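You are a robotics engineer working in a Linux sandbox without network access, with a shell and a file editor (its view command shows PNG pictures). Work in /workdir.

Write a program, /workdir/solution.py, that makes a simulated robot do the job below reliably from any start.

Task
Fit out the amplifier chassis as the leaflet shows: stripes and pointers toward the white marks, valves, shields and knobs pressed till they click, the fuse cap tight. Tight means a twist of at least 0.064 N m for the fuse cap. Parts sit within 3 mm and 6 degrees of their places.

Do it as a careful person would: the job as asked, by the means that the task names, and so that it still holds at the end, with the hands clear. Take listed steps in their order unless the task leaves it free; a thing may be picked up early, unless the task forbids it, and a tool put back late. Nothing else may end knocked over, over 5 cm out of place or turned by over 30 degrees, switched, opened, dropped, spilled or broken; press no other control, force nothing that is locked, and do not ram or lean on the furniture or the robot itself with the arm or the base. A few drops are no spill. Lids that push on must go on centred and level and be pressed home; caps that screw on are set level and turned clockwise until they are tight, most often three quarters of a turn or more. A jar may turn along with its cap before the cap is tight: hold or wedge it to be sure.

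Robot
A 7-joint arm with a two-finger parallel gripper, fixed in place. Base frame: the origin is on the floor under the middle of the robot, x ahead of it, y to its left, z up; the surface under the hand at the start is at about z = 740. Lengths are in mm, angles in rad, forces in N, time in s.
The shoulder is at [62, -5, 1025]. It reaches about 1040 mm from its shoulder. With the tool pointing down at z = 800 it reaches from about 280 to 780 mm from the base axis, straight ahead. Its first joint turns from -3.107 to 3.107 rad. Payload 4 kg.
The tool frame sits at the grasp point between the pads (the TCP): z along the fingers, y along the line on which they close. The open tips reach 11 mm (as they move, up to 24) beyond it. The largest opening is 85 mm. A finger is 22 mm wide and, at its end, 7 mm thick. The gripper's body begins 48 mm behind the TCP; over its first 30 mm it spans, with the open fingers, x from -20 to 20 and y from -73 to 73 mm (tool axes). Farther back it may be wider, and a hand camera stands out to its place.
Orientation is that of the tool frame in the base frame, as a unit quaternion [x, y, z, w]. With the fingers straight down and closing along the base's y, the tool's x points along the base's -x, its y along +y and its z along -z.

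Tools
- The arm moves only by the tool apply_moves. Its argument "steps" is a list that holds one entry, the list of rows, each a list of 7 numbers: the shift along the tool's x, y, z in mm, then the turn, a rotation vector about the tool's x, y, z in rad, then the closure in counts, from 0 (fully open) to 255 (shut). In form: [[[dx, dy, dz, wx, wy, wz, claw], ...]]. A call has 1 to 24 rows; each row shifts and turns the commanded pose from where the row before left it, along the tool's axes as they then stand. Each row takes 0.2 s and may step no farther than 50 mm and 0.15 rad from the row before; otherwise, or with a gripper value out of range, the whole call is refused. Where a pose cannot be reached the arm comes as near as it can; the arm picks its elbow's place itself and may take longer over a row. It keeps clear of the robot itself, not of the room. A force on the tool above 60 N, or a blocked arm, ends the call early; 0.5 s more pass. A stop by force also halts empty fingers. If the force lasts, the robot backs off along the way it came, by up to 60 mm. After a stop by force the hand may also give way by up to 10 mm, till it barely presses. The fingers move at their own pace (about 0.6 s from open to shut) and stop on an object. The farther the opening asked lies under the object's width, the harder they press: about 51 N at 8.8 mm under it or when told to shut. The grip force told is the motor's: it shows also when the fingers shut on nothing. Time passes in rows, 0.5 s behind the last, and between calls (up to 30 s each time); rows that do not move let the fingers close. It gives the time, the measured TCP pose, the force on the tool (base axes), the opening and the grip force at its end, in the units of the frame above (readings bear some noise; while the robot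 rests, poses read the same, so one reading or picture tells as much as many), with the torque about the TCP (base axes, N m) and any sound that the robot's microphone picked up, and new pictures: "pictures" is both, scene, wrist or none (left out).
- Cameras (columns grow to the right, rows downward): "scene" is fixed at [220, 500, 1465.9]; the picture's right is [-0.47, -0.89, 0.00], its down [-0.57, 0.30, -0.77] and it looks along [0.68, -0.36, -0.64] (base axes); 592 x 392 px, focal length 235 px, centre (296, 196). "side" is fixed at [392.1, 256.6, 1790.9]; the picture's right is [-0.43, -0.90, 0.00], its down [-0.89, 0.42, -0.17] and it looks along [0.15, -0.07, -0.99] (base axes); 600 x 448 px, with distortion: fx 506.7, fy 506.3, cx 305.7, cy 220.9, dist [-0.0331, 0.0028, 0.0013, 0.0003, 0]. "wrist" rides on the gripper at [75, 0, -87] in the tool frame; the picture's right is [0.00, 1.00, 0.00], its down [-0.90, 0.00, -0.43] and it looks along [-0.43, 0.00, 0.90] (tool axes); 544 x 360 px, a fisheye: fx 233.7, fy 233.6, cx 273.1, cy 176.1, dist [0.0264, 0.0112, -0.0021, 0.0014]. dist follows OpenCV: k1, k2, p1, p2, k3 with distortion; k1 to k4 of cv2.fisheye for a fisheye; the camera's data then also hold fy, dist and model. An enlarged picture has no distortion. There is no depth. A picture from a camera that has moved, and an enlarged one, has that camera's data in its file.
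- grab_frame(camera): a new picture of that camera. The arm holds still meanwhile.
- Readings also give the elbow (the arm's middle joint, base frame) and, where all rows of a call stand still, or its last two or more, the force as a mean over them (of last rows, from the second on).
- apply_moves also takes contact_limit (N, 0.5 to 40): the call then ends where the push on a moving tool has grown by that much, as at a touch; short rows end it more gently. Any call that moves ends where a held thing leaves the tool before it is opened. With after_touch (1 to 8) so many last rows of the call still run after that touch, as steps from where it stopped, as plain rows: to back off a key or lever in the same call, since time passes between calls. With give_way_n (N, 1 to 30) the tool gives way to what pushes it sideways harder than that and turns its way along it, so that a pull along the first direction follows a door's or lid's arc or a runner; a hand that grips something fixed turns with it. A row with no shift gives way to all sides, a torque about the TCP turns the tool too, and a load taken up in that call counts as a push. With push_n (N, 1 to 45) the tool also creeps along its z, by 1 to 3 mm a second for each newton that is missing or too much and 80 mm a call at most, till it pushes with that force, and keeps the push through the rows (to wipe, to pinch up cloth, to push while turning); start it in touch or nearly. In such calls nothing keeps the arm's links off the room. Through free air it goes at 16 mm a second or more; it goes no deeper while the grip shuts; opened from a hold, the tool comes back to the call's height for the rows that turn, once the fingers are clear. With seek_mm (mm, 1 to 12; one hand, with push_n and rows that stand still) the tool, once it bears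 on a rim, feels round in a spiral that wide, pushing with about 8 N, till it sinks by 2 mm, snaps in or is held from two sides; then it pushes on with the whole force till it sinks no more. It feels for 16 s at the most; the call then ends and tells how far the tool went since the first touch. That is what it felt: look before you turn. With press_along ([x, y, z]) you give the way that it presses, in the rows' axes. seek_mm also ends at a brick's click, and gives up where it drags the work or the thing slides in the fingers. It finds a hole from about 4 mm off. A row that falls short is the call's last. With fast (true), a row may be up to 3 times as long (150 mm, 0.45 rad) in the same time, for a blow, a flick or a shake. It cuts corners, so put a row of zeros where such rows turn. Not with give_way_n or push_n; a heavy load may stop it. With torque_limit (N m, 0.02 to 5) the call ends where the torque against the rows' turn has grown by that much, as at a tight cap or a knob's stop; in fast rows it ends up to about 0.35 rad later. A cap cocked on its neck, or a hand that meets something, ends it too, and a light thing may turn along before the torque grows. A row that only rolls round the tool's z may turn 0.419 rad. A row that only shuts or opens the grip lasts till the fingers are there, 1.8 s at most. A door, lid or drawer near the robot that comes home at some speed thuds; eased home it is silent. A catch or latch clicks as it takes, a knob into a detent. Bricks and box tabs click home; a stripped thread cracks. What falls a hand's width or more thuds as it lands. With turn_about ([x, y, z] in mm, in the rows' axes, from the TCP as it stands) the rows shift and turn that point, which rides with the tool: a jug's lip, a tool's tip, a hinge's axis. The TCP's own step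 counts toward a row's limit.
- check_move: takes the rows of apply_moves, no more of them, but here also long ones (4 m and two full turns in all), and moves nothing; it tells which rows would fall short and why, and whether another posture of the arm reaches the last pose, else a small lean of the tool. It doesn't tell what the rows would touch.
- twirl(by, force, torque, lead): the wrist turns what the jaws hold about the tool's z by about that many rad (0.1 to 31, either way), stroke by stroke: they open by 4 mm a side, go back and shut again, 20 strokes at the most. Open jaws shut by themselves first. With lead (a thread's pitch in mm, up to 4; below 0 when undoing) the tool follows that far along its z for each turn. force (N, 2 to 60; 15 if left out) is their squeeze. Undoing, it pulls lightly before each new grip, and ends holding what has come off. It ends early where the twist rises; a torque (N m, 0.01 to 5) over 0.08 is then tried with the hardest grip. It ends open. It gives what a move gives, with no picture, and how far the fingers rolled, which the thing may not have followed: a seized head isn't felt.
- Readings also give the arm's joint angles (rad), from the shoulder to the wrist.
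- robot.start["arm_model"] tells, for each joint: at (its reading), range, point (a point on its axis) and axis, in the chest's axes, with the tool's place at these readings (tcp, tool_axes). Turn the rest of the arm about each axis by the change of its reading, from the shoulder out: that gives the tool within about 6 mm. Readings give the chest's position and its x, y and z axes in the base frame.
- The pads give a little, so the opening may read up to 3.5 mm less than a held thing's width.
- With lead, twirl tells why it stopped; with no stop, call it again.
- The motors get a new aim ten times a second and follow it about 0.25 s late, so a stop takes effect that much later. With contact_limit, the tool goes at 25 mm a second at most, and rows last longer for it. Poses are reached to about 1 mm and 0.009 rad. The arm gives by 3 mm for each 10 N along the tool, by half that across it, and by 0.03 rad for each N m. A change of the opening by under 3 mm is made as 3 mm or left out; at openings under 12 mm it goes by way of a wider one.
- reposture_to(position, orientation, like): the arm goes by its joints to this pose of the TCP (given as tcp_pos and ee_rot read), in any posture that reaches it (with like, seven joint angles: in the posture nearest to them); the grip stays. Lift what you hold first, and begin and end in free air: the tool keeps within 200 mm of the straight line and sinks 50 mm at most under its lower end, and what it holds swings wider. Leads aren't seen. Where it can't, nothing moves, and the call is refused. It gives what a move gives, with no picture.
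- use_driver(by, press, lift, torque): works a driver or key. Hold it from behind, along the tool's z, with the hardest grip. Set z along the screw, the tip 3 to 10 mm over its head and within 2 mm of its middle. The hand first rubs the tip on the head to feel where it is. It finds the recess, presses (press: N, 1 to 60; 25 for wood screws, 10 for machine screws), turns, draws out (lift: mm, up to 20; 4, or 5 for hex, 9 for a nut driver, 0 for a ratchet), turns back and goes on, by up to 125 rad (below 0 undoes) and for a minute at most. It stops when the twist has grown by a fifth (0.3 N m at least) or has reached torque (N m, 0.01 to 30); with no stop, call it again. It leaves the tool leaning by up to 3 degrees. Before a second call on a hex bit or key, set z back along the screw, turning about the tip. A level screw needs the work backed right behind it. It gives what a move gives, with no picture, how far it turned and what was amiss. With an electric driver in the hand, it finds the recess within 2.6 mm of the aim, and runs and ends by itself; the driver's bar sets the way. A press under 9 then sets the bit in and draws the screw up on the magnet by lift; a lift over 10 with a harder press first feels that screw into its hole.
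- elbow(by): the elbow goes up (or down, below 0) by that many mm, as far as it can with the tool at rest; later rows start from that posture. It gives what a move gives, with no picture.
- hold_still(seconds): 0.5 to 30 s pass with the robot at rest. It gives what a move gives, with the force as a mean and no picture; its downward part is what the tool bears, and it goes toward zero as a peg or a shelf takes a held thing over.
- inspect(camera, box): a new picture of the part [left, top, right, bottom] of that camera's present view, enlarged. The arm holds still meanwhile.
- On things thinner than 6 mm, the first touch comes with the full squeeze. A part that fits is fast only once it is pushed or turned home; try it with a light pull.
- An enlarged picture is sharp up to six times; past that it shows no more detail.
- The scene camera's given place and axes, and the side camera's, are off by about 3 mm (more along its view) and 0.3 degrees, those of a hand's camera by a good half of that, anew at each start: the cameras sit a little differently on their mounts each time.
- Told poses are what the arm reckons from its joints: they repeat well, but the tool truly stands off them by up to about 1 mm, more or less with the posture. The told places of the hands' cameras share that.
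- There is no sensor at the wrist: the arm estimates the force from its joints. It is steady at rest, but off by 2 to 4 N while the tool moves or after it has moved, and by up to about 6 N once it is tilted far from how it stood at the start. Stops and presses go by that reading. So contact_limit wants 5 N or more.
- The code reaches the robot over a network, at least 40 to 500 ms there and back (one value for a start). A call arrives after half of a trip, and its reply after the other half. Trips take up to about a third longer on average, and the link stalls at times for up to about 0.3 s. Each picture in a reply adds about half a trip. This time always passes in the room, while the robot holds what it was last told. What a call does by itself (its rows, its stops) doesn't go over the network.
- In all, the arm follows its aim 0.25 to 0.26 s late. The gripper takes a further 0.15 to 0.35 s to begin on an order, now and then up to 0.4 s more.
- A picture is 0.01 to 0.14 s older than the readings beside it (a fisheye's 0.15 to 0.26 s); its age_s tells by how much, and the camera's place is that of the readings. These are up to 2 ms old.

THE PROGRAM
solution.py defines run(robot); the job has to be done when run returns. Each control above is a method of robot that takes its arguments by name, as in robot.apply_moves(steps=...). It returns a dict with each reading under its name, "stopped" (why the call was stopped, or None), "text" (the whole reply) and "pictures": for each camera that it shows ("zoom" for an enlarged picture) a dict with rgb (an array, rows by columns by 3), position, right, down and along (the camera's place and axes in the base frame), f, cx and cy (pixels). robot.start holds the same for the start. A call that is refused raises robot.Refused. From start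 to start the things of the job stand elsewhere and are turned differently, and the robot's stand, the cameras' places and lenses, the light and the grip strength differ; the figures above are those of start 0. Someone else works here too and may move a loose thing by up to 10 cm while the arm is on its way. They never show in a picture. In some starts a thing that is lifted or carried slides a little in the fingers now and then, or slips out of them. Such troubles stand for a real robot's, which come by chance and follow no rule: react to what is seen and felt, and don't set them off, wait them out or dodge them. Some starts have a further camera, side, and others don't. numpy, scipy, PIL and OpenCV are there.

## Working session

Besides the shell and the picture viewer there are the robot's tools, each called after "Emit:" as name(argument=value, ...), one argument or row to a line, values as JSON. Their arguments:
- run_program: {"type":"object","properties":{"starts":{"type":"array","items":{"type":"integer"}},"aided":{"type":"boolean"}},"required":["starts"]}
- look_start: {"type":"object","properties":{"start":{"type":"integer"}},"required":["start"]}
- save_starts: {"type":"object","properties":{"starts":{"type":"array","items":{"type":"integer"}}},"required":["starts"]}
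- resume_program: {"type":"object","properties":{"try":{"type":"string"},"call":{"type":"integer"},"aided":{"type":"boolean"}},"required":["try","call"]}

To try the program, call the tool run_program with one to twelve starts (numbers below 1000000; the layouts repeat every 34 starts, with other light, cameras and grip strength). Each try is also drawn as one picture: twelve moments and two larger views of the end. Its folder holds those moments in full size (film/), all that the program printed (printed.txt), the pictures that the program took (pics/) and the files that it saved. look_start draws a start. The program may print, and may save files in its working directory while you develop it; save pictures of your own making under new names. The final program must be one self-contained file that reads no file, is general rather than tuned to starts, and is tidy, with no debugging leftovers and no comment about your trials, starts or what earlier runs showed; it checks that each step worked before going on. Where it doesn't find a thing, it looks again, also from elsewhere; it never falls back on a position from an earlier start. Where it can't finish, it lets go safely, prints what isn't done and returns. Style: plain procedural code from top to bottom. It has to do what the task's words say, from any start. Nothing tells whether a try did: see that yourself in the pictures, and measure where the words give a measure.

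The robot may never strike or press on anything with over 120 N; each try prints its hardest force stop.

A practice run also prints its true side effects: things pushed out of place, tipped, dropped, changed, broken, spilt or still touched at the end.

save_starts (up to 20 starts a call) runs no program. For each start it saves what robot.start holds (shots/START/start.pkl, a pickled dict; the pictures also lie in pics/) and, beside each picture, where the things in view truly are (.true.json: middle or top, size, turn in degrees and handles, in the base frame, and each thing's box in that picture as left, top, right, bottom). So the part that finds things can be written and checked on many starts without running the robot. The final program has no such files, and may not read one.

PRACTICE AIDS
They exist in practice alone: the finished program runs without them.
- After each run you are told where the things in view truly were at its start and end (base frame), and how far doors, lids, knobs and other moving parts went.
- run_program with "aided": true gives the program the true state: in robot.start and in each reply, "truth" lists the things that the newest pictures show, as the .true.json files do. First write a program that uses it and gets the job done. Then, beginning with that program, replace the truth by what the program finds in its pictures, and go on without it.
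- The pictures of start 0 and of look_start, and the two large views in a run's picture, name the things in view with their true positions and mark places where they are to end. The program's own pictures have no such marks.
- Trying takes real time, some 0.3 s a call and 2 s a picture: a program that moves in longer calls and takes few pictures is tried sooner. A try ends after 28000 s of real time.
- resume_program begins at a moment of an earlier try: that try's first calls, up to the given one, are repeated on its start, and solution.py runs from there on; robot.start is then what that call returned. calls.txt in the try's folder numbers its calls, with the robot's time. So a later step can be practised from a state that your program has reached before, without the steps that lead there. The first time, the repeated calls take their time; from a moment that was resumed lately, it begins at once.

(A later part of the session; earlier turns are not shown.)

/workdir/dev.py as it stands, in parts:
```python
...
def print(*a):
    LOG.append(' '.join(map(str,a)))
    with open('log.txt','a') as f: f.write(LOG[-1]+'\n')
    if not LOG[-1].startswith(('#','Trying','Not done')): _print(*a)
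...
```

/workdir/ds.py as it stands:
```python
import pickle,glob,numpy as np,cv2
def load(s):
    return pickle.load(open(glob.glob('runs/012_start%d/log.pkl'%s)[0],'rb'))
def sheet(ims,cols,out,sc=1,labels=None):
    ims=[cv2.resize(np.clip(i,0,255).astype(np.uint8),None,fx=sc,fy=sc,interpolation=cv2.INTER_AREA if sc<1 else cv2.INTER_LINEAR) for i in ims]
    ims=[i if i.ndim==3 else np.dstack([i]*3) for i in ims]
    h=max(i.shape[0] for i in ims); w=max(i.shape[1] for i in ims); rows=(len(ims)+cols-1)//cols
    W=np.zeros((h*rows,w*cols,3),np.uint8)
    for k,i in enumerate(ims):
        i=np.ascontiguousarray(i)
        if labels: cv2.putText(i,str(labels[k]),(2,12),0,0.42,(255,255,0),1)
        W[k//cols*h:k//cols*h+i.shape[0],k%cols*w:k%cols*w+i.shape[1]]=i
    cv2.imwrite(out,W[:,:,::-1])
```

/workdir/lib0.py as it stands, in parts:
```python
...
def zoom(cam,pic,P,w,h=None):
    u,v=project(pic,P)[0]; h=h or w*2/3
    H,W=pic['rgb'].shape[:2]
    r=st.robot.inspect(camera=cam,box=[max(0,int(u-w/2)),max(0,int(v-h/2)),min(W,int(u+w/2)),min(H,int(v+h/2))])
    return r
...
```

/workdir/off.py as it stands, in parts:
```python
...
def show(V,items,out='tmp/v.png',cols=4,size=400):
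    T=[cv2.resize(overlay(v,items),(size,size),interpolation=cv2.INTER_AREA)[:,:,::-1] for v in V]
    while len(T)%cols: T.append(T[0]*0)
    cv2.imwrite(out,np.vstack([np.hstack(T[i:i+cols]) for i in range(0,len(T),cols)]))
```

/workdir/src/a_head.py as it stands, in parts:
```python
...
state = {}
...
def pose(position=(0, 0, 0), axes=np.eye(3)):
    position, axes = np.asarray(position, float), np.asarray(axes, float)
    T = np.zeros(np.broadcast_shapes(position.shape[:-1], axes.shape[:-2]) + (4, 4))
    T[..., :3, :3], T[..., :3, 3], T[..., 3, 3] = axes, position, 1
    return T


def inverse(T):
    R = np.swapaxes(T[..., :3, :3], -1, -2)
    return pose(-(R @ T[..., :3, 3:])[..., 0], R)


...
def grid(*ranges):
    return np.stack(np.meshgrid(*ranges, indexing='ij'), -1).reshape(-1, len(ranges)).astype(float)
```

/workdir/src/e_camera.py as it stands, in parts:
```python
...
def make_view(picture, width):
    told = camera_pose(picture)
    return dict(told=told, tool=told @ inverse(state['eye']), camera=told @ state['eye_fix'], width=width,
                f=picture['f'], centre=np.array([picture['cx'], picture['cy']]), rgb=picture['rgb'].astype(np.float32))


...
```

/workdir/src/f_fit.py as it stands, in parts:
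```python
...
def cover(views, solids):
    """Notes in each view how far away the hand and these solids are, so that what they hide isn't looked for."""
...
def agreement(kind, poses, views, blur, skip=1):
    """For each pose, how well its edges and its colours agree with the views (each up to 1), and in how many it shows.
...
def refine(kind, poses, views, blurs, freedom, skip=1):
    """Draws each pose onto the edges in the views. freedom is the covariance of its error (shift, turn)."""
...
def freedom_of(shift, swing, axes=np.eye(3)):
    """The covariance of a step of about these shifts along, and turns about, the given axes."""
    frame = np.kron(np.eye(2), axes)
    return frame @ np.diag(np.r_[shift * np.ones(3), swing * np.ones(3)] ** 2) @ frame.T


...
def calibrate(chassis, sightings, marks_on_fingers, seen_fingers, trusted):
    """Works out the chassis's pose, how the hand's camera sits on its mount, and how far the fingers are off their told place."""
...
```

```bash
cd /workdir; cat src/e_camera.py src/f_fit.py; cat off.py ed.py lg.sh
```

```text
# ---------------------------------------------------------------- taking pictures

def camera_pose(picture):
    u, _, v = np.linalg.svd(np.stack([picture['right'], picture['down'], picture['along']], 1))
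    return pose(picture['position'], u @ v)


def project(view, points):
    local = (points - view['camera'][:3, 3]) @ view['camera'][:3, :3]
    return local[..., :2] / np.maximum(local[..., 2:], 1) * view['f'] + view['centre']


def snap(point, size):
    """An enlarged picture from the hand's camera, about size mm across at the point."""
    lens = state['lens']
    local = carry(inverse(state['tool'] @ state['eye']), point)
    off = angle_between(local, Z)
    off *= 1 + sum(k * off ** (2 * i + 2) for i, k in enumerate(lens['dist']))
    middle = lens['f'] * off * unit(local[:2]) + (lens['cx'], lens['cy'])
    half = max(lens['f'] * np.arctan(size / 2 / np.linalg.norm(local)), 25)
    limit = np.array(lens['rgb'].shape[1::-1])
    middle = np.clip(middle, 10, limit - 10)
    box = np.r_[np.maximum(middle - half, 0), np.minimum(middle + half, limit)]
    reply = state['robot'].inspect(camera='wrist', box=[int(v) for v in box])
    state['heard'] += str(reply.get('heard', ''))
    return make_view(reply['pictures']['zoom'], state['reply']['gripper_width'])


def make_view(picture, width):
    told = camera_pose(picture)
    return dict(told=told, tool=told @ inverse(state['eye']), camera=told @ state['eye_fix'], width=width,
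                f=picture['f'], centre=np.array([picture['cx'], picture['cy']]), rgb=picture['rgb'].astype(np.float32))


WAYS = np.array([Z] + [np.sin(polar) * heading(bearing + 3 * polar) + np.cos(polar) * Z
                       for polar, bearing in grid(np.array([16, 31, 45, 58]) * DEG, np.arange(12) * 30 * DEG)])


def outlooks(spots, solids, earlier, polar):
    """How good each way of looking at these spots is: unhindered, about polar off the vertical, unlike the earlier views."""
    rays = np.broadcast_to(WAYS[:, None], (len(WAYS), len(spots), 3))
    merit = -6 * np.isfinite(first_hit(spots, rays, solids)).mean(1) - 2 * abs(angle_between(WAYS, Z) - polar)
    for view in earlier:
        merit -= 3.5 * np.maximum(1 - angle_between(WAYS, view['camera'][:3, 3] - spots.mean(0)) / (1.7 * polar + 0.1), 0)
    return merit


def look(point, far, size, wish, rolled=None):
    """Takes a picture of the point from about that far away, along the best of the ways that the arm can take; or None."""
    way, scale, roll, pitch, skew = grid(np.argsort(-wish)[:32], (1, 1.25, 1.6), np.arange(8) * 45 * DEG,
                                         (-3 * DEG, 11 * DEG), (-0.35, 0, 0.35)).T
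    rays = WAYS[way.astype(int)]
    axes = axes_from(heading(roll), -rays) @ spin(skew, X) @ spin(pitch, Y)
    tools = pose(point + (far * scale)[:, None] * rays - axes @ state['eye'][:3, 3], axes)
    merit = wish[way.astype(int)] - 3.5 * (scale - 1) - abs(skew) - (0.4 + 6 * max(size / far - 0.6, 0)) * (pitch < 0)
    if rolled is not None:
        merit += 2 * np.cos(roll - rolled)
    if size > 200 and state['held'] is None and state['opening'] < 85:
        set_fingers(85)
    return snap(point, size) if travel_to_any(tools, merit) else None


def look_round(spots, far, size, count, polar, solids, extra=0.0):
    """Pictures of the spots from several sides."""
    views = []
    for _ in range(count):
        view = look(spots.mean(0), far, size, outlooks(spots, solids, views, polar) + extra)
        if view is None:
            break
        views.append(view)
    return views


# ---------------------------------------------------------------- matching things to pictures

def sample(image, pixels):
    flat = pixels.reshape(-1, 2).astype(np.float32)
    padded = np.zeros((-(-len(flat) // 4096) * 4096, 2), np.float32)
    padded[:len(flat)] = flat
    values = cv2.remap(image, padded.reshape(-1, 4096, 2), None, cv2.INTER_LINEAR)
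    return values.reshape(len(padded), -1)[:len(flat)].reshape(pixels.shape[:-1] + image.shape[2:])


def tints_of(view):
    """Redness, blueness and brightness of each pixel, against the table."""
    if 'tints' not in view:
        r, g, b = np.log(cv2.GaussianBlur(view['rgb'], (0, 0), 1.0) + 4).transpose(2, 0, 1)
        light = (r + g + b) / 3
        grey = state['grey'] + np.clip(np.percentile(light, 75) - state['grey'][2], -0.3, 0.3) * Z
        view['tints'] = (np.dstack([r - g, b - g, light]) - grey).astype(np.float32)
    return view['tints']


def lines_of(view, blur):
    """The picture's edges, smeared over about blur pixels: their strength and doubled direction, as a vector."""
    level = int(np.clip(np.round(2 * np.log2(blur)), 0, 9))
    if 'lines' not in view:
        logs = np.log(cv2.GaussianBlur(view['rgb'], (0, 0), 1.1) + 30)
        dx, dy = cv2.Scharr(logs, -1, 1, 0) / 32, cv2.Scharr(logs, -1, 0, 1) / 32
        field = cv2.GaussianBlur(np.dstack([(dx * dx - dy * dy).sum(2), 2 * (dx * dy).sum(2)]), (0, 0), 0.7)
        slope, angle = np.hypot(field[..., 0], field[..., 1]) ** 0.5, np.arctan2(field[..., 1], field[..., 0])
        pixels = np.dstack(np.meshgrid(np.arange(slope.shape[1]), np.arange(slope.shape[0])))
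        beside = [sample(slope, pixels + step * heading(angle / 2)[..., :2]) for step in (-1, 1, -3, 3)]
        rise = np.maximum(slope - (beside[2] + beside[3]) / 2, 0) * (slope >= np.maximum(beside[0], beside[1]))
        strength = rise ** 2 / (rise ** 2 + (2.0 * np.percentile(slope, 35)) ** 2 + 0.006 ** 2)
        view['lines'] = {'thin': (heading(angle)[..., :2] * strength[..., None]).astype(np.float32)}
    if level not in view['lines']:
        sigma = 2 ** (level / 2)
        view['lines'][level] = cv2.GaussianBlur(view['lines']['thin'], (0, 0), sigma) * np.float32(2.5 * sigma)
    return view['lines'][level], 2 ** (level / 2)


def cover(views, solids):
    """Notes in each view how far away the hand and these solids are, so that what they hide isn't looked for."""
    for view in views:
        rows, columns = view['rgb'].shape[:2]
        pixels = np.dstack(np.meshgrid(np.arange(0, columns, 4), np.arange(0, rows, 4))) + 1.5
        rays = np.dstack([(pixels - view['centre']) / view['f'], np.ones(pixels.shape[:2])]) @ view['camera'][:3, :3].T
        hand = [(view['tool'] @ T, half, is_round) for T, half, is_round in finger_solids(view['width'])]
        view['depth'] = np.minimum(first_hit(view['camera'][:3, 3], rays, solids + hand), 1e4).astype(np.float32)


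def in_view(view, local):
    """Pixels of points given in the camera's frame, and whether the points show."""
    pixels = local[..., :2] * (view['f'] / np.maximum(local[..., 2:], 1)) + view['centre'].astype(np.float32)
    cell = (pixels / 4).astype(int)
    rows, columns = view['depth'].shape
    inside = (pixels.min(-1) > 3) & (cell[..., 0] < columns - 1) & (cell[..., 1] < rows - 1)
    return pixels, inside & (view['depth'][cell[..., 1] * inside, cell[..., 0] * inside] > local[..., 2] - 4)


def aspect_in(view, kind, poses):
    """The poses in the camera's frame, and from which way each is seen."""
    local = (inverse(view['camera']) @ poses).astype(np.float32)
    way = -(carry(local, middle_of(kind))[:, None] @ local[:, :3, :3])[:, 0]
    return local, np.argmax(way.astype(np.float32) @ AROUND.T.astype(np.float32), 1)


def edge_response(view, kind, poses, blur, steps, skip=1, edges=None):
    """How well the picture's edges agree with the thing's (or with those given) at steps of about blur mm across them."""
    local, aspect = aspect_in(view, kind, poses)
    edges, back = aspects(kind)[0][aspect, ::skip] if edges is None else edges, np.swapaxes(local[:, :3, :3], 1, 2)
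    points = edges[..., :3] @ back + local[:, None, :3, 3]
    planes = np.cross(points, edges[..., 3:6] @ back)
    planes /= np.hypot(planes[..., 0], planes[..., 1])[..., None] + 1e-6
    pixels, shown = in_view(view, points)
    image, sigma = lines_of(view, blur * view['f'] / max(np.median(points[:, 0, 2]), 50))
    found = sample(image, pixels + np.float32(sigma) * np.array(steps, np.float32)[:, None, None, None] * planes[..., :2])
    nx, ny = planes[..., 0], planes[..., 1]
    response = np.clip(found[..., 0] * (nx * nx - ny * ny) + found[..., 1] * 2 * nx * ny, -0.5, 1)
    return response, shown, points, planes, sigma, abs(edges[..., 5 if kind in ROUND else 3 if kind == 'leaflet' else 4]) > 0.7


def likeness(view, pixels, tint):
    wanted = np.array(list(TINTS.values()), np.float32)[tint]
    off = (sample(tints_of(view), pixels) - wanted[..., 0, :]) / wanted[..., 1, :]
    return 1 / (1 + (np.sum(off * off, -1) / 5) ** 2)


def colour_response(view, kind, poses):
    local, aspect = aspect_in(view, kind, poses)
    spots = aspects(kind)[1][aspect]
    pixels, shown = in_view(view, carry(local, spots[..., :3]).astype(np.float32))
    return likeness(view, pixels, spots[..., 3].astype(int)), shown, spots[..., 3] == list(TINTS).index(MAIN_TINT[kind])


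def agreement(kind, poses, views, blur, skip=1):
    """For each pose, how well its edges and its colours agree with the views (each up to 1), and in how many it shows.

    Lengthwise and crosswise edges both have to agree, and so has the thing's main tint.
    """
    good, seen = np.zeros((2, 4, len(poses)))
    reach = np.linalg.norm(aspects(kind)[0][0, :, :3] - middle_of(kind), axis=1).max()
    for view in views:
        local = carry(inverse(view['camera']), carry(poses, middle_of(kind)))
        inside = np.flatnonzero(abs(local[:, :2]).max(1) - reach < local[:, 2] * view['centre'].max() / view['f'])
        for some in np.array_split(inside, len(inside) // (1500 if kind in LENGTH else 400) + 1) if len(inside) else ():
            response, shown, *_, lengthwise = edge_response(view, kind, poses[some], blur, [0], skip)
            alike, painted, main = colour_response(view, kind, poses[some])
            for i, (value, counted) in enumerate(((response[0], shown & lengthwise), (response[0], shown & ~lengthwise),
                                                  (alike, painted), (alike, painted & main))):
                good[i, some] += (value * counted).mean(1)
                seen[i, some] += counted.mean(1)
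    doubt = np.array([[0.08], [0.08], [0.05], [0.03]]) * min(len(views), 3)
    along, across, colours, main = (np.maximum(good, 0) + 0.4 * doubt * (np.arange(4) > 1)[:, None]) / (seen + doubt)
    mirrors_ground = (kind in ('power', 'shield', 'preamp')) & (abs(poses[:, 2, 2]) > 0.95) | (kind == 'fuse')
    return np.sqrt((along + 0.02) * (across + 0.02)), np.maximum(np.minimum(colours, main), 0.5 * mirrors_ground), seen[0] + seen[1]


def refine(kind, poses, views, blurs, freedom, skip=1):
    """Draws each pose onto the edges in the views. freedom is the covariance of its error (shift, turn)."""
    gone = np.zeros((len(poses), 6, 1))
    for blur in blurs:
        normal, pull = np.zeros((len(poses), 6, 6)), np.zeros((len(poses), 6, 1))
        middles = carry(poses, middle_of(kind))
        for view in views:
            steps = np.array([-1.5, -0.75, 0, 0.75, 1.5])
            response, shown, points, planes, sigma, _ = edge_response(view, kind, poses, blur, steps, skip)
            response = np.maximum(response, 0) ** 2 * shown
            weight = response.mean(0)
            off = 1.6 * np.tensordot(steps, response, 1) / (response.sum(0) + 1e-6) * sigma * points[..., 2] / view['f']
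            planes = planes @ view['camera'][:3, :3].T
            slope = np.concatenate([planes, np.cross(carry(view['camera'], points) - middles[:, None], planes)], -1)
            weighted = np.swapaxes(slope * weight[..., None], 1, 2) * (30 / weight.shape[1] / blur ** 2)
            normal, pull = normal + weighted @ slope, pull + weighted @ off[..., None]
        step = (freedom @ np.linalg.solve(normal @ freedom + np.eye(6), pull + normal @ gone) - gone)[..., 0]
        gone += step[..., None]
        poses = pose(middles + step[:, :3], turn(step[:, 3:]) @ poses[:, :3, :3]) @ pose(-middle_of(kind))
    return poses


def freedom_of(shift, swing, axes=np.eye(3)):
    """The covariance of a step of about these shifts along, and turns about, the given axes."""
    frame = np.kron(np.eye(2), axes)
    return frame @ np.diag(np.r_[shift * np.ones(3), swing * np.ones(3)] ** 2) @ frame.T


def merit_of(kind, poses, views, blur, skip=1):
    edges, colours, _ = agreement(kind, poses, views, blur, skip)
    return edges * (colours + 0.15)


def distinct(kind, poses, merit, count, apart):
    """The best poses that differ from each other by at least that many mm somewhere."""
    order = np.argsort(-merit)[:40 * count]
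    reach = LENGTH.get(kind, 200) / 2
    marks = [middle_of(kind) + reach * Z, middle_of(kind) - reach * Z] + [middle_of(kind) - 1.5 * reach * Y] * (kind not in ROUND)
    places, chosen = carry(poses[order], np.array(marks)), []
    left = np.ones(len(order), bool)
    while left.any() and len(chosen) < count:
        chosen.append(np.argmax(left))
        left &= np.linalg.norm(places - places[chosen[-1]], axis=-1).max(1) > apart
    return poses[order[chosen]]


def sift(kind, seeds, views, blur, finest, count, freedom):
    """Narrows rough poses down to the few that suit the views best, the best first."""
    poses = distinct(kind, seeds, merit_of(kind, seeds, views, blur, 2), count, 2 * blur)
    while True:
        poses = refine(kind, poses, views, [blur, blur, 0.75 * blur], freedom, 1 + (len(poses) > 30))
        blur, count = max(0.56 * blur, finest), max(count // 3, 6)
        poses = distinct(kind, poses, merit_of(kind, poses, views, blur), count, 2 * blur + 1)
        if blur == finest:
            poses = refine(kind, poses, views, [blur] * 3, freedom)
            return distinct(kind, poses, merit_of(kind, poses, views, blur), count, 2 * blur + 1)


def bearings(kind, step):
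    """Orientations about that far apart that cover all the ways a part can lie."""
    n = int(4 * np.pi / step ** 2)
    z = np.linspace(1, -1, n)
    ups = heading(np.arange(n) * 2.39996) * np.sqrt(1 - z * z)[:, None] + z[:, None] * Z
    axes = axes_from(Y + 0.01 * X + 0.02 * Z, ups)
    if kind in ROUND:
        return axes
    return (axes[:, None] @ spin(np.arange(0, 6.28, step))).reshape(-1, 3, 3)


ROUND = ('rectifier', 'power', 'preamp', 'shield', 'fuse', 'cap')


def chassis_sightings(place, views):
    """For each close view that shows the chassis well: the camera's told pose, marks on the chassis, and where they are seen."""
    marks, sightings = np.array([(*at, 8) for at in BIG_SOCKETS + SMALL_SOCKETS + SHAFTS]), []
    for view in views:
        own = refine('chassis', place[None], [view], [4, 4, 3, 3, 2, 2, 1.4, 1, 1, 0.7, 0.5, 0.5, 0.4, 0.4], freedom_of(5, 0.03))
        if agreement('chassis', own, [view], 0.5)[0][0] > 0.4:
            local = carry(inverse(view['camera']) @ own[0], marks)
            shown = in_view(view, local)[1]
            sightings.append((view['told'], marks[shown], local[shown]))
    return sightings


def finger_sighting(views):
    """Marks on the open fingers, where the camera sees them, and whether it sees them well."""
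    views = [dict(view, camera=state['eye'], tool=np.eye(4)) for view in views]
    cover(views, [])
    poses = pose(grid(*[np.arange(-6, 6.1, 1)] * 3))
    for blur, count in ((1.0, 30), (0.5, 10), (0.25, 3), (0.13, 1)):
        poses = poses[np.argsort(-agreement('fingers', poses, views, blur, 2)[0])[:count]]
        poses = refine('fingers', poses, views, [blur] * 4, freedom_of(1, 0.003))
    marks, edges = grid([4], (-46, 46), [-12]), agreement('fingers', poses, views, 0.13)[0][0]
    note('fingers', edges, poses[0], Rotation.from_matrix(poses[0, :3, :3]).as_rotvec() / DEG)
    return marks, carry(inverse(state['eye']) @ poses[0], marks), edges > 0.25


def calibrate(chassis, sightings, marks_on_fingers, seen_fingers, trusted):
    """Works out the chassis's pose, how the hand's camera sits on its mount, and how far the fingers are off their told place."""

    def unpack(x):
        return chassis['pose'] @ pose(x[:3], turn(x[3:6] / 200)), pose(x[6:9], turn(x[9:12] / 200)), x[12:]

    def misfit(x):
        place, fix, off = unpack(x)
        offs = [(carry(inverse(told @ fix) @ place, own) - seen) * (3, 3, 1.5) / len(own) ** 0.5 for told, own, seen in sightings]
        offs.append((carry(inverse(state['eye'] @ fix), marks_on_fingers + off) - seen_fingers) * 6 * trusted)
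        return np.r_[np.vstack(offs).ravel(), place[2, :2] / 0.003, np.tanh((place[2, 3] - DECK - TABLE) / 3) * 3,
                     x[6:9] / 2.0, x[9:12] / 0.8, off / 0.45]

    chassis['pose'], state['eye_fix'], state['hand_fix'] = unpack(optimize.least_squares(misfit, np.zeros(15)).x)
    state['eye'] = shifted(state['eye'], -state['hand_fix'])


def table_grey(views):
    """The commonest tint among the brighter pixels, which is the table's."""
    r, g, b = np.log(np.vstack([cv2.blur(view['rgb'], (5, 5))[::4, ::4].reshape(-1, 3) for view in views]) + 4).T
    tints = np.c_[r - g, b - g, (r + g + b) / 3][g > np.percentile(g, 50)]
    for _ in range(2):
        tints = tints[np.argsort(np.linalg.norm((tints - np.median(tints, 0))[:, :2], axis=1))[:len(tints) // 2]]
    return np.median(tints, 0)


MAIN_TINT = dict(rectifier='brown', power='black', preamp='glass', shield='steel', fuse='steel', cap='red', knob='cream',
                 chassis='green', rack='wood', board='felt', leaflet='dark print', fingers='black')
# offline access to the program's functions
import glob,pickle,time,sys
for f in sorted(glob.glob('/workdir/src/*.py')): exec(compile(open(f).read(),f,'exec'))
from ds import load,sheet
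np.set_printoptions(precision=2,suppress=True,linewidth=170)
state.update(hand_fix=np.zeros(3),aspects={},grasps={},grey=np.array([.08,-.2,4.7]),eye_fix=np.eye(4),table=740.,things=[],held=None,shoulder=np.array([62,-5,1025.]))
def overlay(view,items,box=None,gain=True):
    im=view['rgb']; im=np.ascontiguousarray((255*np.clip(im/np.percentile(im,99.5),0,1)**.8).astype(np.uint8))
    for kind,T in items:
        local,a=aspect_in(view,kind,T[None]); e=aspects(kind)[0][a[0]]
        px,sh=in_view(view,carry(local[0],e[:,:3]))
        for p,s in zip(px,sh):
            if abs(p).max()<5000: cv2.circle(im,tuple(int(round(v*8)) for v in p),10,(0,255,255) if s else (255,0,255),-1,cv2.LINE_AA,3)
    return im
def views_of(L,pred):
    state['eye']=L['eye']
    return [make_view(p,w) for t,p,w in L['shots'] if t and pred(t)]
def truth_things(L):
    th={}
    for (k,c),t in L['truth'].items():
        c=np.array(c); R=spin(t['yaw']*DEG)
        if k=='chassis': th[k]=dict(kind=k,pose=pose([c[0],c[1],786],R))
        elif k in('rack','board'): th[k]=dict(kind=k,pose=pose([c[0],c[1],740],R))
        elif k=='leaflet': th[k]=dict(kind=k,pose=pose(np.array([c[0],c[1],740])-96*R[:,1],R))
    return th
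import json
def start_views(s,cams=('scene',)):
    S=pickle.load(open('/workdir/shots/%d/start.pkl'%s,'rb')); V=[]
    for c in cams:
        p=S['pictures'][c]; rgb=p['rgb']
        if c=='side':
            K=np.array([[p['f'],0,p['cx']],[0,p['fy'],p['cy']],[0,0,1]]); rgb=cv2.undistort(rgb,K,np.array(p['dist']))
        V.append(dict(camera=camera_pose(p),f=p['f'],centre=np.array([p['cx'],p['cy']]),rgb=rgb.astype(np.float32),tool=pose([0,0,-999]),width=85))
    T={}
    for f in glob.glob('/workdir/shots/%d/pics/*.true.json'%s):
        d=json.load(open(f)); d=d if isinstance(d,list) else d.get('things',d)
        for t in d:
            if t['name'] in KINDS: T[(KINDS[t['name']],tuple(t['centre']))]=t
    return V,dict(truth=T)
KINDS={'amplifier chassis':'chassis','power valve':'power','rectifier valve':'rectifier','preamp valve':'preamp','valve shield':'shield','pointer knob':'knob','fuse cap':'cap','cartridge fuse':'fuse','shield board':'board','valve rack':'rack','amplifier leaflet':'leaflet'}
from PIL import Image
def note(*a): pass
ONLY=None
state['eye']=pose([75,0,-87],np.array([[0,1,0],[-.9,0,-.43],[-.43,0,.9]]).T/np.array([1,.9974,.9974]))
def resume(d,c):
    state.update(pickle.load(open(glob.glob('/workdir/runs/%s/cp%03d.pkl'%(d,c))[0],'rb')))
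def run_views(d,lo=0,hi=99):
    V=[]; w=json.load(open(d+'/pics/000_wrist.json'))
    state['eye']=pose([75,0,-87],np.array([[0,1,0],[-.9,0,-.43],[-.43,0,.9]]).T/np.array([1,.9974,.9974]))
    for f in sorted(glob.glob(d+'/pics/*zoom.json'))[lo:hi]:
        p=json.load(open(f)); p['rgb']=np.array(Image.open(f[:-4]+'png').convert('RGB')); V.append(make_view(p,85))
    return V
def noted(d,n):
    r=pickle.load(open(glob.glob('/workdir/runs/%s/n%03d.pkl'%(d,n))[0],'rb')); state['grey']=r['grey']
    for v in r['views']: v['rgb']=v['rgb'].astype(np.float32); v['depth']=v['depth'].astype(np.float32)
    return r
def call_views(d,calls,width=85):
    d=glob.glob('/workdir/runs/'+d)[0]; V=[]
    for c in calls:
        f='%s/pics/%03d_zoom.'%(d,c+1); p=json.load(open(f+'json')); p['rgb']=np.array(Image.open(f+'png').convert('RGB')); V.append(make_view(p,width))
    return V
def show(V,items,out='tmp/v.png',cols=4,size=400):
    T=[cv2.resize(overlay(v,items),(size,size),interpolation=cv2.INTER_AREA)[:,:,::-1] for v in V]
    while len(T)%cols: T.append(T[0]*0)
    cv2.imwrite(out,np.vstack([np.hstack(T[i:i+cols]) for i in range(0,len(T),cols)]))
def sub(p,a,b,n=1):
    p='/workdir/'+p; s=open(p).read(); assert s.count(a)>=1,(p,a); open(p,'w').write(s.replace(a,b) if n==0 else s.replace(a,b,n))
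def between(p,a,b,new):
    """replace from the start of a up to (not including) b"""
    p='/workdir/'+p; s=open(p).read(); i=s.index(a); j=s.index(b,i+1) if b else len(s); open(p,'w').write(s[:i]+new+s[j:])
def fn(p,name,new):
    """replace a whole top-level function"""
    import re
    p='/workdir/'+p; s=open(p).read(); i=s.index('def %s('%name); m=re.search(r'\n\n\n(?=\S)',s[i:]); j=i+m.start() if m else len(s)-1
    open(p,'w').write(s[:i]+new.strip('\n')+s[j:] if new.strip() else s[:i]+s[j+3:])
# lg.sh run start from to : lines of a log
awk -v a=$3 -v b=$4 'NR>a && NR<=b+1' /workdir/runs/$1_start$2/log.txt | grep -v "checkpoint${5:+\|$5}" | sed 's/ r[0-9\/]* / /; s/-0\.00/0/g; s/0\.00/0/g; s/; the commanded pose.\{0,30\}//; s/  */ /g' | cut -c1-190
```

```bash
cd /workdir; sh lg.sh 022 176 345 380; sh lg.sh 022 176 0 20; sh lg.sh 022 171 92 135 'lean\|still'
```

```text
#345 c865 t1622 grip knob [0.31 0.41 0.37] 1 7.25 <-0.4 -0.5 6.4 z(0 -0.12 0.99) yaw-0.1> <528.4 276.8 783.5 z(0.10 0.07 0.99) yaw128.0>
#346 c865 t1622 height False <0.4 1.1 -0.8 z(0 -0.12 0.99) yaw-0.1>
#348 c876 t1639 examine knob 0.46 <528.7 278.1 787.9 z(0.02 0 1.00) yaw131.3>
#349 c876 t1639 sits <-0.4 0.0 3.5 z(-0.01 -0.01 1.00) yaw2.9>
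#350 c885 t1654 lean 12 [-0.5 0. -0.2] [-2.1, -3.1, 10.8] 
#351 c886 t1656 lean 20 [-0.2 0. -0.29] [-1.7, -1.7, 14.8] 
#352 c887 t1657 lean 28 [-0.31 -0.11 -0.49] [-1.8, -1.8, 19.6] 
#353 c888 t1658 lean 36 [-0.31 -0.3 -1.59] [-1.2, -0.9, 25.0] snap
#355 c890 t1660 plan knob -0.35 0,486 <21.2 -3.4 22.6 z(-0.97 0 -0.26) yaw180.0> None
#356 c894 t1675 still there knob 0.39 1.04 <633.2 -174.5 748.8 z(0.29 -0.93 -0.22) yaw-79.9>
#357 c900 t1682 gripped knob 0 30.50
#358 c910 t1706 examine knob 0.05 <642.2 -182.5 757.1 z(-0.33 0.06 -0.94) yaw-69.0>
Trying again: the fingers did not close on the knob as planned.
#361 c921 t1731 refit board 0.71 <-0.8 1.7 0.1 z(0 0 1.00) yaw1.0>
#362 c921 t1731 sweep chassis [ 637. -184. 737.] 120 <556.8 186.1 784.3 z(0 0 1.00) yaw128.3>
#363 c921 t1731 candidate knob 0.38 [ 648.88 -165.69 747.46]
#364 c928 t1754 examine knob 0.51 <645.2 -156.4 749.5 z(0.40 -0.89 -0.21) yaw-71.0>
#365 c928 t1754 plan knob -1.51 0,486 <21.2 -3.4 22.6 z(-0.97 0 -0.26) yaw180.0> None
Trying again: no free way for the arm.
#368 c943 t1824 plan knob -1.86 0,486 <21.2 -3.4 22.6 z(-0.97 0 -0.26) yaw180.0> None
Trying again: no free way for the arm.
#371 c954 t1878 plan knob -3.56 0,486 <21.2 -3.4 22.6 z(-0.97 0 -0.26) yaw180.0> None
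Trying again: no free way for the arm.
#374 c965 t1932 plan knob -1.39 0,486 <21.2 -3.4 22.6 z(-0.97 0 -0.26) yaw180.0> None
Trying again: no free way for the arm.
#377 c976 t1986 plan knob -4.26 0,486 <21.2 -3.4 22.6 z(-0.97 0 -0.26) yaw180.0> None
Trying again: no free way for the arm.
#380 c987 t2039 plan knob -4.22 0,486 <21.2 -3.4 22.6 z(-0.97 0 -0.26) yaw180.0> None
#0 c9 t18 fixture chassis 0.57 <554.0 186.4 782.1 z(0 0 1.00) yaw128.5>
#1 c9 t18 fixture leaflet 0.39 <759.4 230.2 738.2 z(0 0 1.00) yaw-93.8>
#2 c9 t18 fixture rack 0.28 <605.8 473.1 737.8 z(0 0 1.00) yaw-89.6>
#3 c9 t18 fixture board 0.28 <609.4 -84.3 736.2 z(0 0 1.00) yaw-89.9>
#4 c32 t72 fingers 0.32 <-1.4 -2.9 0.8 z(0 0 1.00) yaw-0.1> [ 0. -0.12 -0.14]
#5 c32 t72 calibrated 8 <556.8 186.1 784.3 z(0 0 1.00) yaw128.3> [ 1.46 -1.75 -3.1 ] [-0. -0.09 0.01] [ 1.42 -1.52 -1.16]
#6 c43 t97 refit rack 0.44 <-2.1 3.9 0.1 z(0 0 1.00) yaw-0.4>
#7 c43 t97 sweep chassis [599. 434. 737.] 135 <556.8 186.1 784.3 z(0 0 1.00) yaw128.3>
#8 c43 t97 candidate rectifier 0.45 [677.38 442.09 799.02]
#9 c50 t118 examine rectifier 0.37 <677.3 441.2 749.1 z(0 0 1.00) yaw11.1>
#10 c50 t118 stripe [0. 0.84 0. ] [-0.24 0.96 0.5 ]
#11 c52 t123 stripe [0. 0.84 0. 0. ] [-0.24 0.96 0.5 0.99]
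#12 c57 t133 stripe [0. 0.84 0. 0. 0. ] [-0.24 0.96 0.5 0.99 -0.4 ]
#13 c62 t141 stripe [0. 0.84 0. 0. 0. 0. ] [-0.24 0.96 0.5 0.99 -0.4 0.69]
#14 c65 t149 stripe [0. 0.84 0. 0. 0. 0. 0.56] [-0.24 0.96 0.5 0.99 -0.4 0.69 0.61]
#15 c65 t149 candidate power 0.45 [609.57 442.14 791.57]
#16 c74 t170 examine power 0.32 <609.4 442.3 747.6 z(0.01 -0.01 1.00) yaw-9.2>
#17 c74 t170 stripe [0. 1.07 0. ] [ 0.28 0.69 -0.71]
#18 c79 t181 stripe [0. 1.07 0. 0.16] [ 0.28 0.69 -0.71 0.99]
#19 c79 t181 candidate power 0.39 [677.21 507.06 791.18]
#20 c89 t199 examine power 0.34 <677.8 507.0 747.3 z(0 0 1.00) yaw-7.9>
#95 c262 t541 height True <-1.0 1.6 0.8 z(0 0 1.00) yaw0.1>
#98 c265 t545 plan preamp -0.55 0,113 <0.0 22.1 38.2 z(0 -0.87 -0.50) yaw90.0> -136,-35
Trying again: no free way for the arm.
#101 c274 t580 plan preamp 2.19 4,33 <-5.1 3.0 47.5 z(0.22 -0.13 -0.97) yaw150.0> -136,-35
#103 c282 t593 gripped preamp 20.80 20.80
#104 c285 t596 REFUSED reposture_to it found no way there; nothing moved [0.94 1.13 0. 0.51 0.29 1.5 1.55] [ 0.07 0.97 0. 0.9 -0.26 1.35 -1.24]
#105 c288 t606 grip preamp [0.18 0.17 0.2 ] 0 47.82 <0.4 -0.2 0.9 z(0 0 1.00) yaw0.0> <677.5 130.7 827.3 z(0 0 1.00) yaw138.9>
#106 c289 t606 chassis [0.44] [0.32] [-0.17 0.27 0.05] <551.6 191.2 786.1 z(0 0 1.00) yaw139.1>
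#107 c292 t610 poised [-0.01 0.03 9.72]
#108 c293 t612 touched 5.64 [-1.12 -0.33]
#113 c298 t618 height True <0.2 1.1 -1.3 z(0 0 1.00) yaw-0.4>
#115 c301 t622 plan preamp 2.19 6,33 <-5.9 0.0 47.5 z(0.26 0 -0.97) yaw180.0> -80,-35
#117 c312 t644 gripped preamp 20.80 20.80
#118 c315 t646 REFUSED reposture_to it found no way there; nothing moved [ 0.83 1.14 -0.04 0.48 0.27 1.39 2.1 ] [ 0.17 0.97 0. 0.89 -0.2 1.45 -0.84]
#119 c318 t657 grip preamp [0.22 0.23 0.25] 0 47.49 <0.4 -0.0 0.6 z(0 0 1.00) yaw0.0> <635.6 167.5 826.5 z(0 -0.01 1.00) yaw139.2>
#120 c319 t657 chassis [0.42] [0.33] [-0.31 -0.08 0.03] <551.9 191.4 786.1 z(0 0 1.00) yaw139.1>
#121 c322 t661 poised [ 0.08 -0.17 11.03]
#122 c323 t662 touched 6.03 [-1.3 -1.24]
#126 c327 t667 height True <0.2 1.9 -0.2 z(0 -0.01 1.00) yaw0.4>
#128 c330 t671 plan preamp -0.74 0,113 <0.0 22.1 38.2 z(0 -0.87 -0.50) yaw90.0> -24,-35
Trying again: no free way for the arm.
#131 c340 t709 plan preamp -1.24 0,113 <0.0 22.1 38.2 z(0 -0.87 -0.50) yaw90.0> -24,-35
Trying again: no free way for the arm.
#134 c348 t738 plan preamp -1.55 0,113 <0.0 22.1 38.2 z(0 -0.87 -0.50) yaw90.0> -24,-35
Trying again: no free way for the arm.
```

```bash
cd /workdir; cat src/b_shapes.py; cat t25.py; grep -n "fingers" src/b_views.py
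```

```text
# ---------------------------------------------------------------- what the things look like

def block(x0, x1, y0, y1, z0, z1):
    low, high = np.array([x0, y0, z0], float), np.array([x1, y1, z1], float)
    return pose((low + high) / 2), (high - low) / 2, False


def drum(radius, z0, z1, x=0, y=0):
    return pose([x, y, (z0 + z1) / 2]), np.array([radius, radius, (z1 - z0) / 2]), True


TABLE, DECK = 740.0, 47.0
BIG_SOCKETS = [(-63, 42), (-2, 42), (61, 42)]
SMALL_SOCKETS = [(-136, -35), (-80, -35), (-24, -35)]
SHAFTS = [(36, -35), (90, -35)]
HOLDER = (143, -35)
BIG_HOLES = [(33, 68), (33, 0), (-33, 68)]
SMALL_HOLES = [(-33, 0), (33, -68), (-33, -68)]
FUSE_BLOCK = (-33, -80)
VALVES = ('rectifier', 'power', 'preamp')
SHEET = pose(axes=spin(60.5 * DEG, X))

SOLIDS = {
    'rectifier': [drum(10.5, 0, 10), drum(16, 10, 33), drum(17, 33, 50), drum(19.5, 50, 80), drum(14, 80, 103)],
    'power': [drum(10.5, 0, 10), drum(16, 10, 32), drum(14.5, 32, 88)],
    'preamp': [drum(6.5, 0, 7), drum(10.5, 7, 53), drum(6, 53, 61)],
    'shield': [drum(13.5, 0, 65)],
    'fuse': [drum(3.15, 0, 32)],
    'cap': [drum(9.5, 0, 18)],
    'knob': [drum(10.5, 0, 3.1), drum(7.8, 3, 12.5), block(-4.7, 4.7, -3.8, 11.9, 12.5, 20), block(-2.2, 2.2, -11, -3, 3, 20)]
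            + [(pose([1.8 * side, -10.6, 11.5], spin(-17.5 * side * DEG)), np.array([0.7, 7, 8.4]), False) for side in (1, -1)],
    'chassis': [block(-170, 170, -85, 85, -DECK, 0), block(-167, -107, 10, 74, 0, 52), block(107, 167, 10, 74, 0, 52)]
               + [drum(17, 0, 12, *at) for at in BIG_SOCKETS] + [drum(11.8, 0, 8, *at) for at in SMALL_SOCKETS]
               + [drum(3, 0, 14, *at) for at in SHAFTS] + [drum(9, 0, 14, *HOLDER), drum(6, 14, 20, *HOLDER)],
    'rack': [block(-67.5, 67.5, -105, 105, 0, 8), block(-60, 60, -95, 95, 0, 20)],
    'board': [block(-67.5, 67.5, -115, 115, 0, 8), block(-45.5, -20.5, -92.5, -67.5, 8, 18)],
    'leaflet': [(SHEET @ pose([0, 156, -6]), np.array([214, 158, 10]), False), block(-214, 214, 75, 200, 0, 130),
                block(-214, 214, 140, 200, 0, 250), block(-800, 800, 185, 290, 0, 230)],
}


def solids_of(thing):
    shapes = thing.get('solids') or SOLIDS[thing['kind']]
    return [(thing['pose'] @ T, half, is_round) for T, half, is_round in shapes]


def scene_solids(*left_out):
    """The table and everything known to be on it."""
    solids = [block(-2000, 2000, -2000, 2000, 0, state['table'])]
    for thing in state['things']:
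        if thing['pose'] is not None and not any(thing is other for other in left_out + (state['held'],)):
            solids += solids_of(thing)
    return solids


def distance(points, solid):
    """Signed distance of points from a box or a cylinder."""
    T, half, is_round = solid
    x, y, z = np.moveaxis(abs((points - T[:3, 3]) @ T[:3, :3]), -1, 0)
    if is_round:
        x, z = np.hypot(x, y) - half[0], z - half[2]
        return np.hypot(np.maximum(x, 0), np.maximum(z, 0)) + np.minimum(np.maximum(x, z), 0)
    x, y, z = x - half[0], y - half[1], z - half[2]
    outside = np.sqrt(np.maximum(x, 0) ** 2 + np.maximum(y, 0) ** 2 + np.maximum(z, 0) ** 2)
    return outside + np.minimum(np.maximum(np.maximum(x, y), z), 0)


def first_hit(origins, rays, solids, shrink=0.0):
    """How far the rays go till they enter a solid."""
    nearest = np.full(rays.shape[:-1], np.inf)
    for T, half, is_round in solids:
        o, d, half = (origins - T[:3, 3]) @ T[:3, :3], rays @ T[:3, :3] + 1e-9, half - shrink
        enter, leave = (-np.sign(d) * half - o) / d, (np.sign(d) * half - o) / d
        if is_round:
            a, b = d[..., 0] ** 2 + d[..., 1] ** 2, o[..., 0] * d[..., 0] + o[..., 1] * d[..., 1]
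            root = np.sqrt(np.maximum(b * b - a * (o[..., 0] ** 2 + o[..., 1] ** 2 - half[0] ** 2), 0))
            enter[..., 0] = enter[..., 1] = (-b - root) / a
            leave[..., 0] = leave[..., 1] = (-b + root) / a
        enter, leave = np.maximum(enter.max(-1), 0), leave.min(-1)
        nearest = np.where(leave > enter, np.minimum(nearest, enter), nearest)
    return nearest


def clearance(frames, centres, radii, solids, enough=30.0, worst=-3.0):
    """For each frame, the least gap between spheres that ride on it and the solids."""
    gaps = np.full(len(frames), enough)
    if not len(frames):
        return gaps
    cells = np.unique(np.round(centres / 45), axis=0, return_inverse=True)[1].ravel()
    for cell in range(cells.max() + 1):
        own, size = centres[cells == cell], radii[cells == cell]
        middle = own.mean(0)
        extent = (np.linalg.norm(own - middle, axis=1) + size).max()
        middles = carry(frames, middle)
        for solid in solids:
            near = np.flatnonzero((distance(middles, solid) - extent < gaps) & (gaps > worst))
            if len(near):
                gaps[near] = np.minimum(gaps[near], (distance(carry(frames[near], own), solid) - size).min(1))
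    return gaps


def skin(kind):
    """Points on the surface of a part."""
    points = []
    for T, half, is_round in SOLIDS[kind]:
        levels = np.linspace(-1, 1, int(half[2] / 4) + 2)
        if is_round:
            ring = grid(np.arange(16) * np.pi / 8, levels)
            points.append(carry(T, (heading(ring[:, 0]) + ring[:, 1:] * Z) * half))
        else:
            points.append(carry(T, grid((-1, 1), (-1, 1), levels) * half))
    return np.vstack(points)
exec(open('off.py').read())
import resource
def note(*a): print(a[0],a[1],a[2][:3,3],a[3])
R=pickle.load(open('tmp/cal.pkl','rb')); R2=pickle.load(open('tmp/cal3.pkl','rb'))
marks=np.array([(*at,8) for at in BIG_SOCKETS+SMALL_SOCKETS+SHAFTS])
for s in R:
    state['eye']=R[s]['eye']; t=time.time()
    V=[v for t_,sd,v in R[s]['fing'] if v['width']>80 and sd and t_!='start']
    fg=finger_sighting(V); want=carry(inverse(state['eye']@R2[s]['FF']),fg[0])
    ch=dict(pose=R[s]['C']); calibrate(ch,[(told,marks,carry(T,marks)) for told,T in R[s]['sight']],*fg)
    print('  ',s,(fg[1]-want).ravel(),'fix',state['eye_fix'][:3,3],Rotation.from_matrix(state['eye_fix'][:3,:3]).as_rotvec()/DEG,state['hand_fix'],'%.1fs'%(time.time()-t))
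    R2[s]['FN']=state['eye_fix']
pickle.dump(R2,open('tmp/cal3.pkl','wb'))
117:    'fingers': [line(*ends * (1, side, 1)) for ends in OPEN_PAD for side in (1, -1)],
137:    'fingers': [patch('black', [0], (-46, 46), -10)],
178:              rack=[block(-66, 66, -104, 104, 0, 6), block(-60, 60, -95, 95, 0, 19.5)], board=SOLIDS['board'][1:], leaflet=[], fingers=[])
```

```bash
cd /workdir; export OMP_NUM_THREADS=1 OPENBLAS_NUM_THREADS=1; grep -n "OPEN_PAD" -A6 src/b_views.py | head -30; grep -h "fingers 0\|calibrated" runs/022_start*/log.txt; cat > t27.py <<'E'
exec(open('off.py').read())
d='022_start176'
for f in sorted(glob.glob('runs/%s/pics/*zoom.json'%d))[:18]:
    p=json.load(open(f)); print(f[-13:],round(p['f']),np.round(p['along'],2))
E
python3 t27.py
```

```text
89:OPEN_PAD = np.array([[(11, 44.5, -24.8), (11, 44.5, 7.4)], [(11, 49.6, -24.8), (11, 49.6, 7.4)], [(-11, 42.9, -24.8), (-11, 42.9, 4.4)],
90-                     [(10, 42.9, -25.85), (-10, 42.9, -25.85)]]
91-                    + 2 * [[(11, 44.9, -25.85), (11, 49.2, -25.85)], [(11, 44.5, 8.4), (11, 49.2, 8.4)], [(-11, 43.3, -25.85), (-11, 45.9, -25.85)]])
92-
93-EDGES = {
94-    'rectifier': [pins(8.5, 10), lathe((15.7, 10.5), (15.7, 32)), ring(15.7, 10.5), ring(15.7, 32.5),
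95-                  lathe((14.4, 36), (19.2, 62), (19.2, 71.5), (13.3, 86), (11.5, 98), (6, 102))],
--
117:    'fingers': [line(*ends * (1, side, 1)) for ends in OPEN_PAD for side in (1, -1)],
118-}
119-COLOURS = {
120-    'rectifier': [band('brown', [16.5], (13, 19, 25, 31)), band('steel', [5], [103], 1)],
121-    'power': [band('black', [16], (13, 18, 24, 29)), band('glass', [14.5], [55]), band('steel', [7], [88], 1)],
122-    'preamp': [band('glass', [10.5], (12, 22, 32, 42)), band('glass', [4], [61], 1)],
123-    'shield': [band('steel', [13.5], (6, 24, 41, 59)), band('black', (2, 4), [65], 1), band('steel', [10], [65], 1)],
#4 c32 t71 r81/16 fingers 0.61 <-0.7 1.9 0.6 z(-0.00 0.00 1.00) yaw0.1> [-0.03 -0.    0.07]
#5 c32 t71 r81/16 calibrated 8 <551.6 191.5 786.1 z(0.00 -0.00 1.00) yaw139.1> [-1.78 -0.07 -0.51] [-0.16  0.2   0.07] [-0.62  0.39  0.  ]
#4 c32 t74 r84/16 fingers 0.62 <0.5 0.3 -3.8 z(-0.00 -0.00 1.00) yaw-0.1> [ 0.12 -0.01 -0.11]
#5 c32 t74 r84/16 calibrated 8 <498.3 -434.3 786.6 z(0.00 0.00 1.00) yaw-135.0> [ 0.18 -1.36  3.77] [-0.14  0.03  0.17] [-0.05  0.43 -0.02]
#4 c32 t83 r90/16 fingers 0.58 <1.3 1.2 -1.0 z(0.00 -0.00 1.00) yaw0.0> [0.06 0.02 0.01]
#5 c32 t83 r90/16 calibrated 8 <701.7 36.6 786.4 z(-0.00 0.00 1.00) yaw167.9> [-0.88  0.29  1.65] [-0.15 -0.01 -0.06] [0.16 0.33 0.11]
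#4 c32 t72 r83/16 fingers 0.32 <-1.4 -2.9 0.8 z(-0.00 -0.00 1.00) yaw-0.1> [ 0.   -0.12 -0.14]
#5 c32 t72 r83/16 calibrated 8 <556.8 186.1 784.3 z(0.00 -0.00 1.00) yaw128.3> [ 1.46 -1.75 -3.1 ] [-0.   -0.09  0.01] [ 1.42 -1.52 -1.16]
#4 c34 t77 r80/16 fingers 0.63 <-1.3 -0.6 2.3 z(0.00 -0.00 1.00) yaw-0.2> [ 0.07  0.06 -0.15]
#5 c34 t77 r80/16 calibrated 8 <610.6 195.0 786.3 z(0.00 0.00 1.00) yaw-90.0> [ 1.11 -0.47 -2.01] [-0.26 -0.1   0.01] [-0.39  0.31  0.3 ]
#4 c32 t75 r86/16 fingers 0.66 <0.5 -0.4 -2.5 z(-0.00 -0.00 1.00) yaw0.1> [ 0.02 -0.01  0.09]
#5 c32 t75 r86/16 calibrated 8 <576.8 176.2 786.1 z(0.00 -0.00 1.00) yaw-92.9> [ 0.61 -0.43  2.71] [0.01 0.03 0.05] [-0.23  0.19  0.11]
#4 c33 t79 r89/16 fingers 0.57 <1.8 0.9 -1.7 z(-0.00 0.00 1.00) yaw-0.0> [-0.   -0.04 -0.03]
#5 c33 t79 r89/16 calibrated 8 <548.4 188.7 786.2 z(0.00 -0.00 1.00) yaw-9.5> [-0.7  0.6  2.4] [0.03 0.02 0.  ] [0.29 0.24 0.2 ]
#4 c33 t78 r90/16 fingers 0.63 <-1.1 1.1 1.3 z(-0.00 -0.00 1.00) yaw-0.2> [ 0.07 -0.05 -0.22]
#5 c33 t78 r90/16 calibrated 8 <600.7 -13.2 786.3 z(0.00 -0.00 1.00) yaw-89.6> [-0.39 -0.07 -1.19] [-0.08  0.07  0.21] [-0.54  0.67  0.16]
004_zoom.json 314 [-0.42 -0.2  -0.88]
006_zoom.json 314 [-0.25 -0.   -0.97]
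009_zoom.json 314 [-0.18 -0.18 -0.97]
011_zoom.json 314 [-0.25  0.   -0.97]
014_zoom.json 533 [-0.26 -0.2  -0.95]
015_zoom.json 952 [-0.26 -0.2  -0.95]
016_zoom.json 945 [-0.26 -0.2  -0.95]
018_zoom.json 779 [ 0.41  0.06 -0.91]
021_zoom.json 456 [ 0.28 -0.19 -0.94]
026_zoom.json 780 [ 0.33  0.25 -0.91]
027_zoom.json 952 [ 0.33  0.25 -0.91]
028_zoom.json 945 [ 0.33  0.25 -0.91]
030_zoom.json 460 [ 0.07  0.31 -0.95]
033_zoom.json 901 [-0.17  0.18 -0.97]
035_zoom.json 532 [-0.23 -0.5  -0.84]
036_zoom.json 952 [-0.23 -0.5  -0.84]
037_zoom.json 945 [-0.23 -0.5  -0.84]
040_zoom.json 901 [-0.18 -0.18 -0.97]
```

```bash
cd /workdir; export OMP_NUM_THREADS=1 OPENBLAS_NUM_THREADS=1; cat > t27.py <<'E'
exec(open('off.py').read())
def fviews(d):
    V=[]
    for f in sorted(glob.glob('runs/%s/pics/*zoom.json'%d))[:24]:
        p=json.load(open(f))
        if 940<p['f']<956:
            p['rgb']=np.array(Image.open(f[:-4]+'png').convert('RGB')); V.append(make_view(p,85))
    return V
def setup(d):
    C,sight,fg,eye=pickle.load(open('runs/%s/cal.pkl'%d,'rb')); state['eye']=eye
    state['grey']=pickle.load(open(sorted(glob.glob('runs/%s/n*.pkl'%d))[0],'rb'))['grey']
    return C,sight,fg
if __name__=='__main__':
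    d='022_start176'; C,sight,fg=setup(d); V=fviews(d); print(len(V))
    views=[dict(v,camera=state['eye'],tool=np.eye(4)) for v in V]; cover(views,[])
    poses=pose(grid(*[np.arange(-8,8.1,1)]*3))
    a=agreement('fingers',poses,views,1.0,2)[0]; o=np.argsort(-a)[:300]; P=poses[o]
    for blur in (1,.5,.25,.13): P=refine('fingers',P,views,[blur]*4,freedom_of(1,.003))
    e=agreement('fingers',P,views,.13)[0]
    seen=[]
    for i in np.argsort(-e):
        if all(np.linalg.norm(P[i][:3,3]-s)>.5 for s in seen): seen.append(P[i][:3,3]); print(i,'%.2f'%e[i],P[i][:3,3],poses[o][i][:3,3])
        if len(seen)>6: break
    show(views,[('fingers',P[np.argmax(e)])],cols=3,size=450)
    ch=dict(pose=C); calibrate(ch,sight,fg[0],fg[1],False); print(state['eye_fix'][:3,3],ch['pose'][:3,3], inverse(state['eye']@state['eye_fix']@inverse(state['eye']))[:3,3])
E
python3 t27.py
```

```text
6
4 0.32 [-1.42 -2.92  0.78] [-1. -3.  0.]
286 0.29 [-0.29 -3.55 -0.36] [ 4. -2. -1.]
223 0.29 [-0.25  1.4  -1.58] [ 2.  2. -5.]
1 0.28 [-3.4  -1.59  3.8 ] [-1. -3.  2.]
35 0.28 [-2.01 -2.54  2.11] [ 0. -2.  1.]
242 0.28 [-1.35  0.53  0.64] [-1.  2.  3.]
165 0.27 [-3.85 -1.28  4.32] [-3. -3.  2.]
[ 0.83 -2.18 -4.87] [556.68 186.2  785.6 ] [-3.87 -0.78  3.63]
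```

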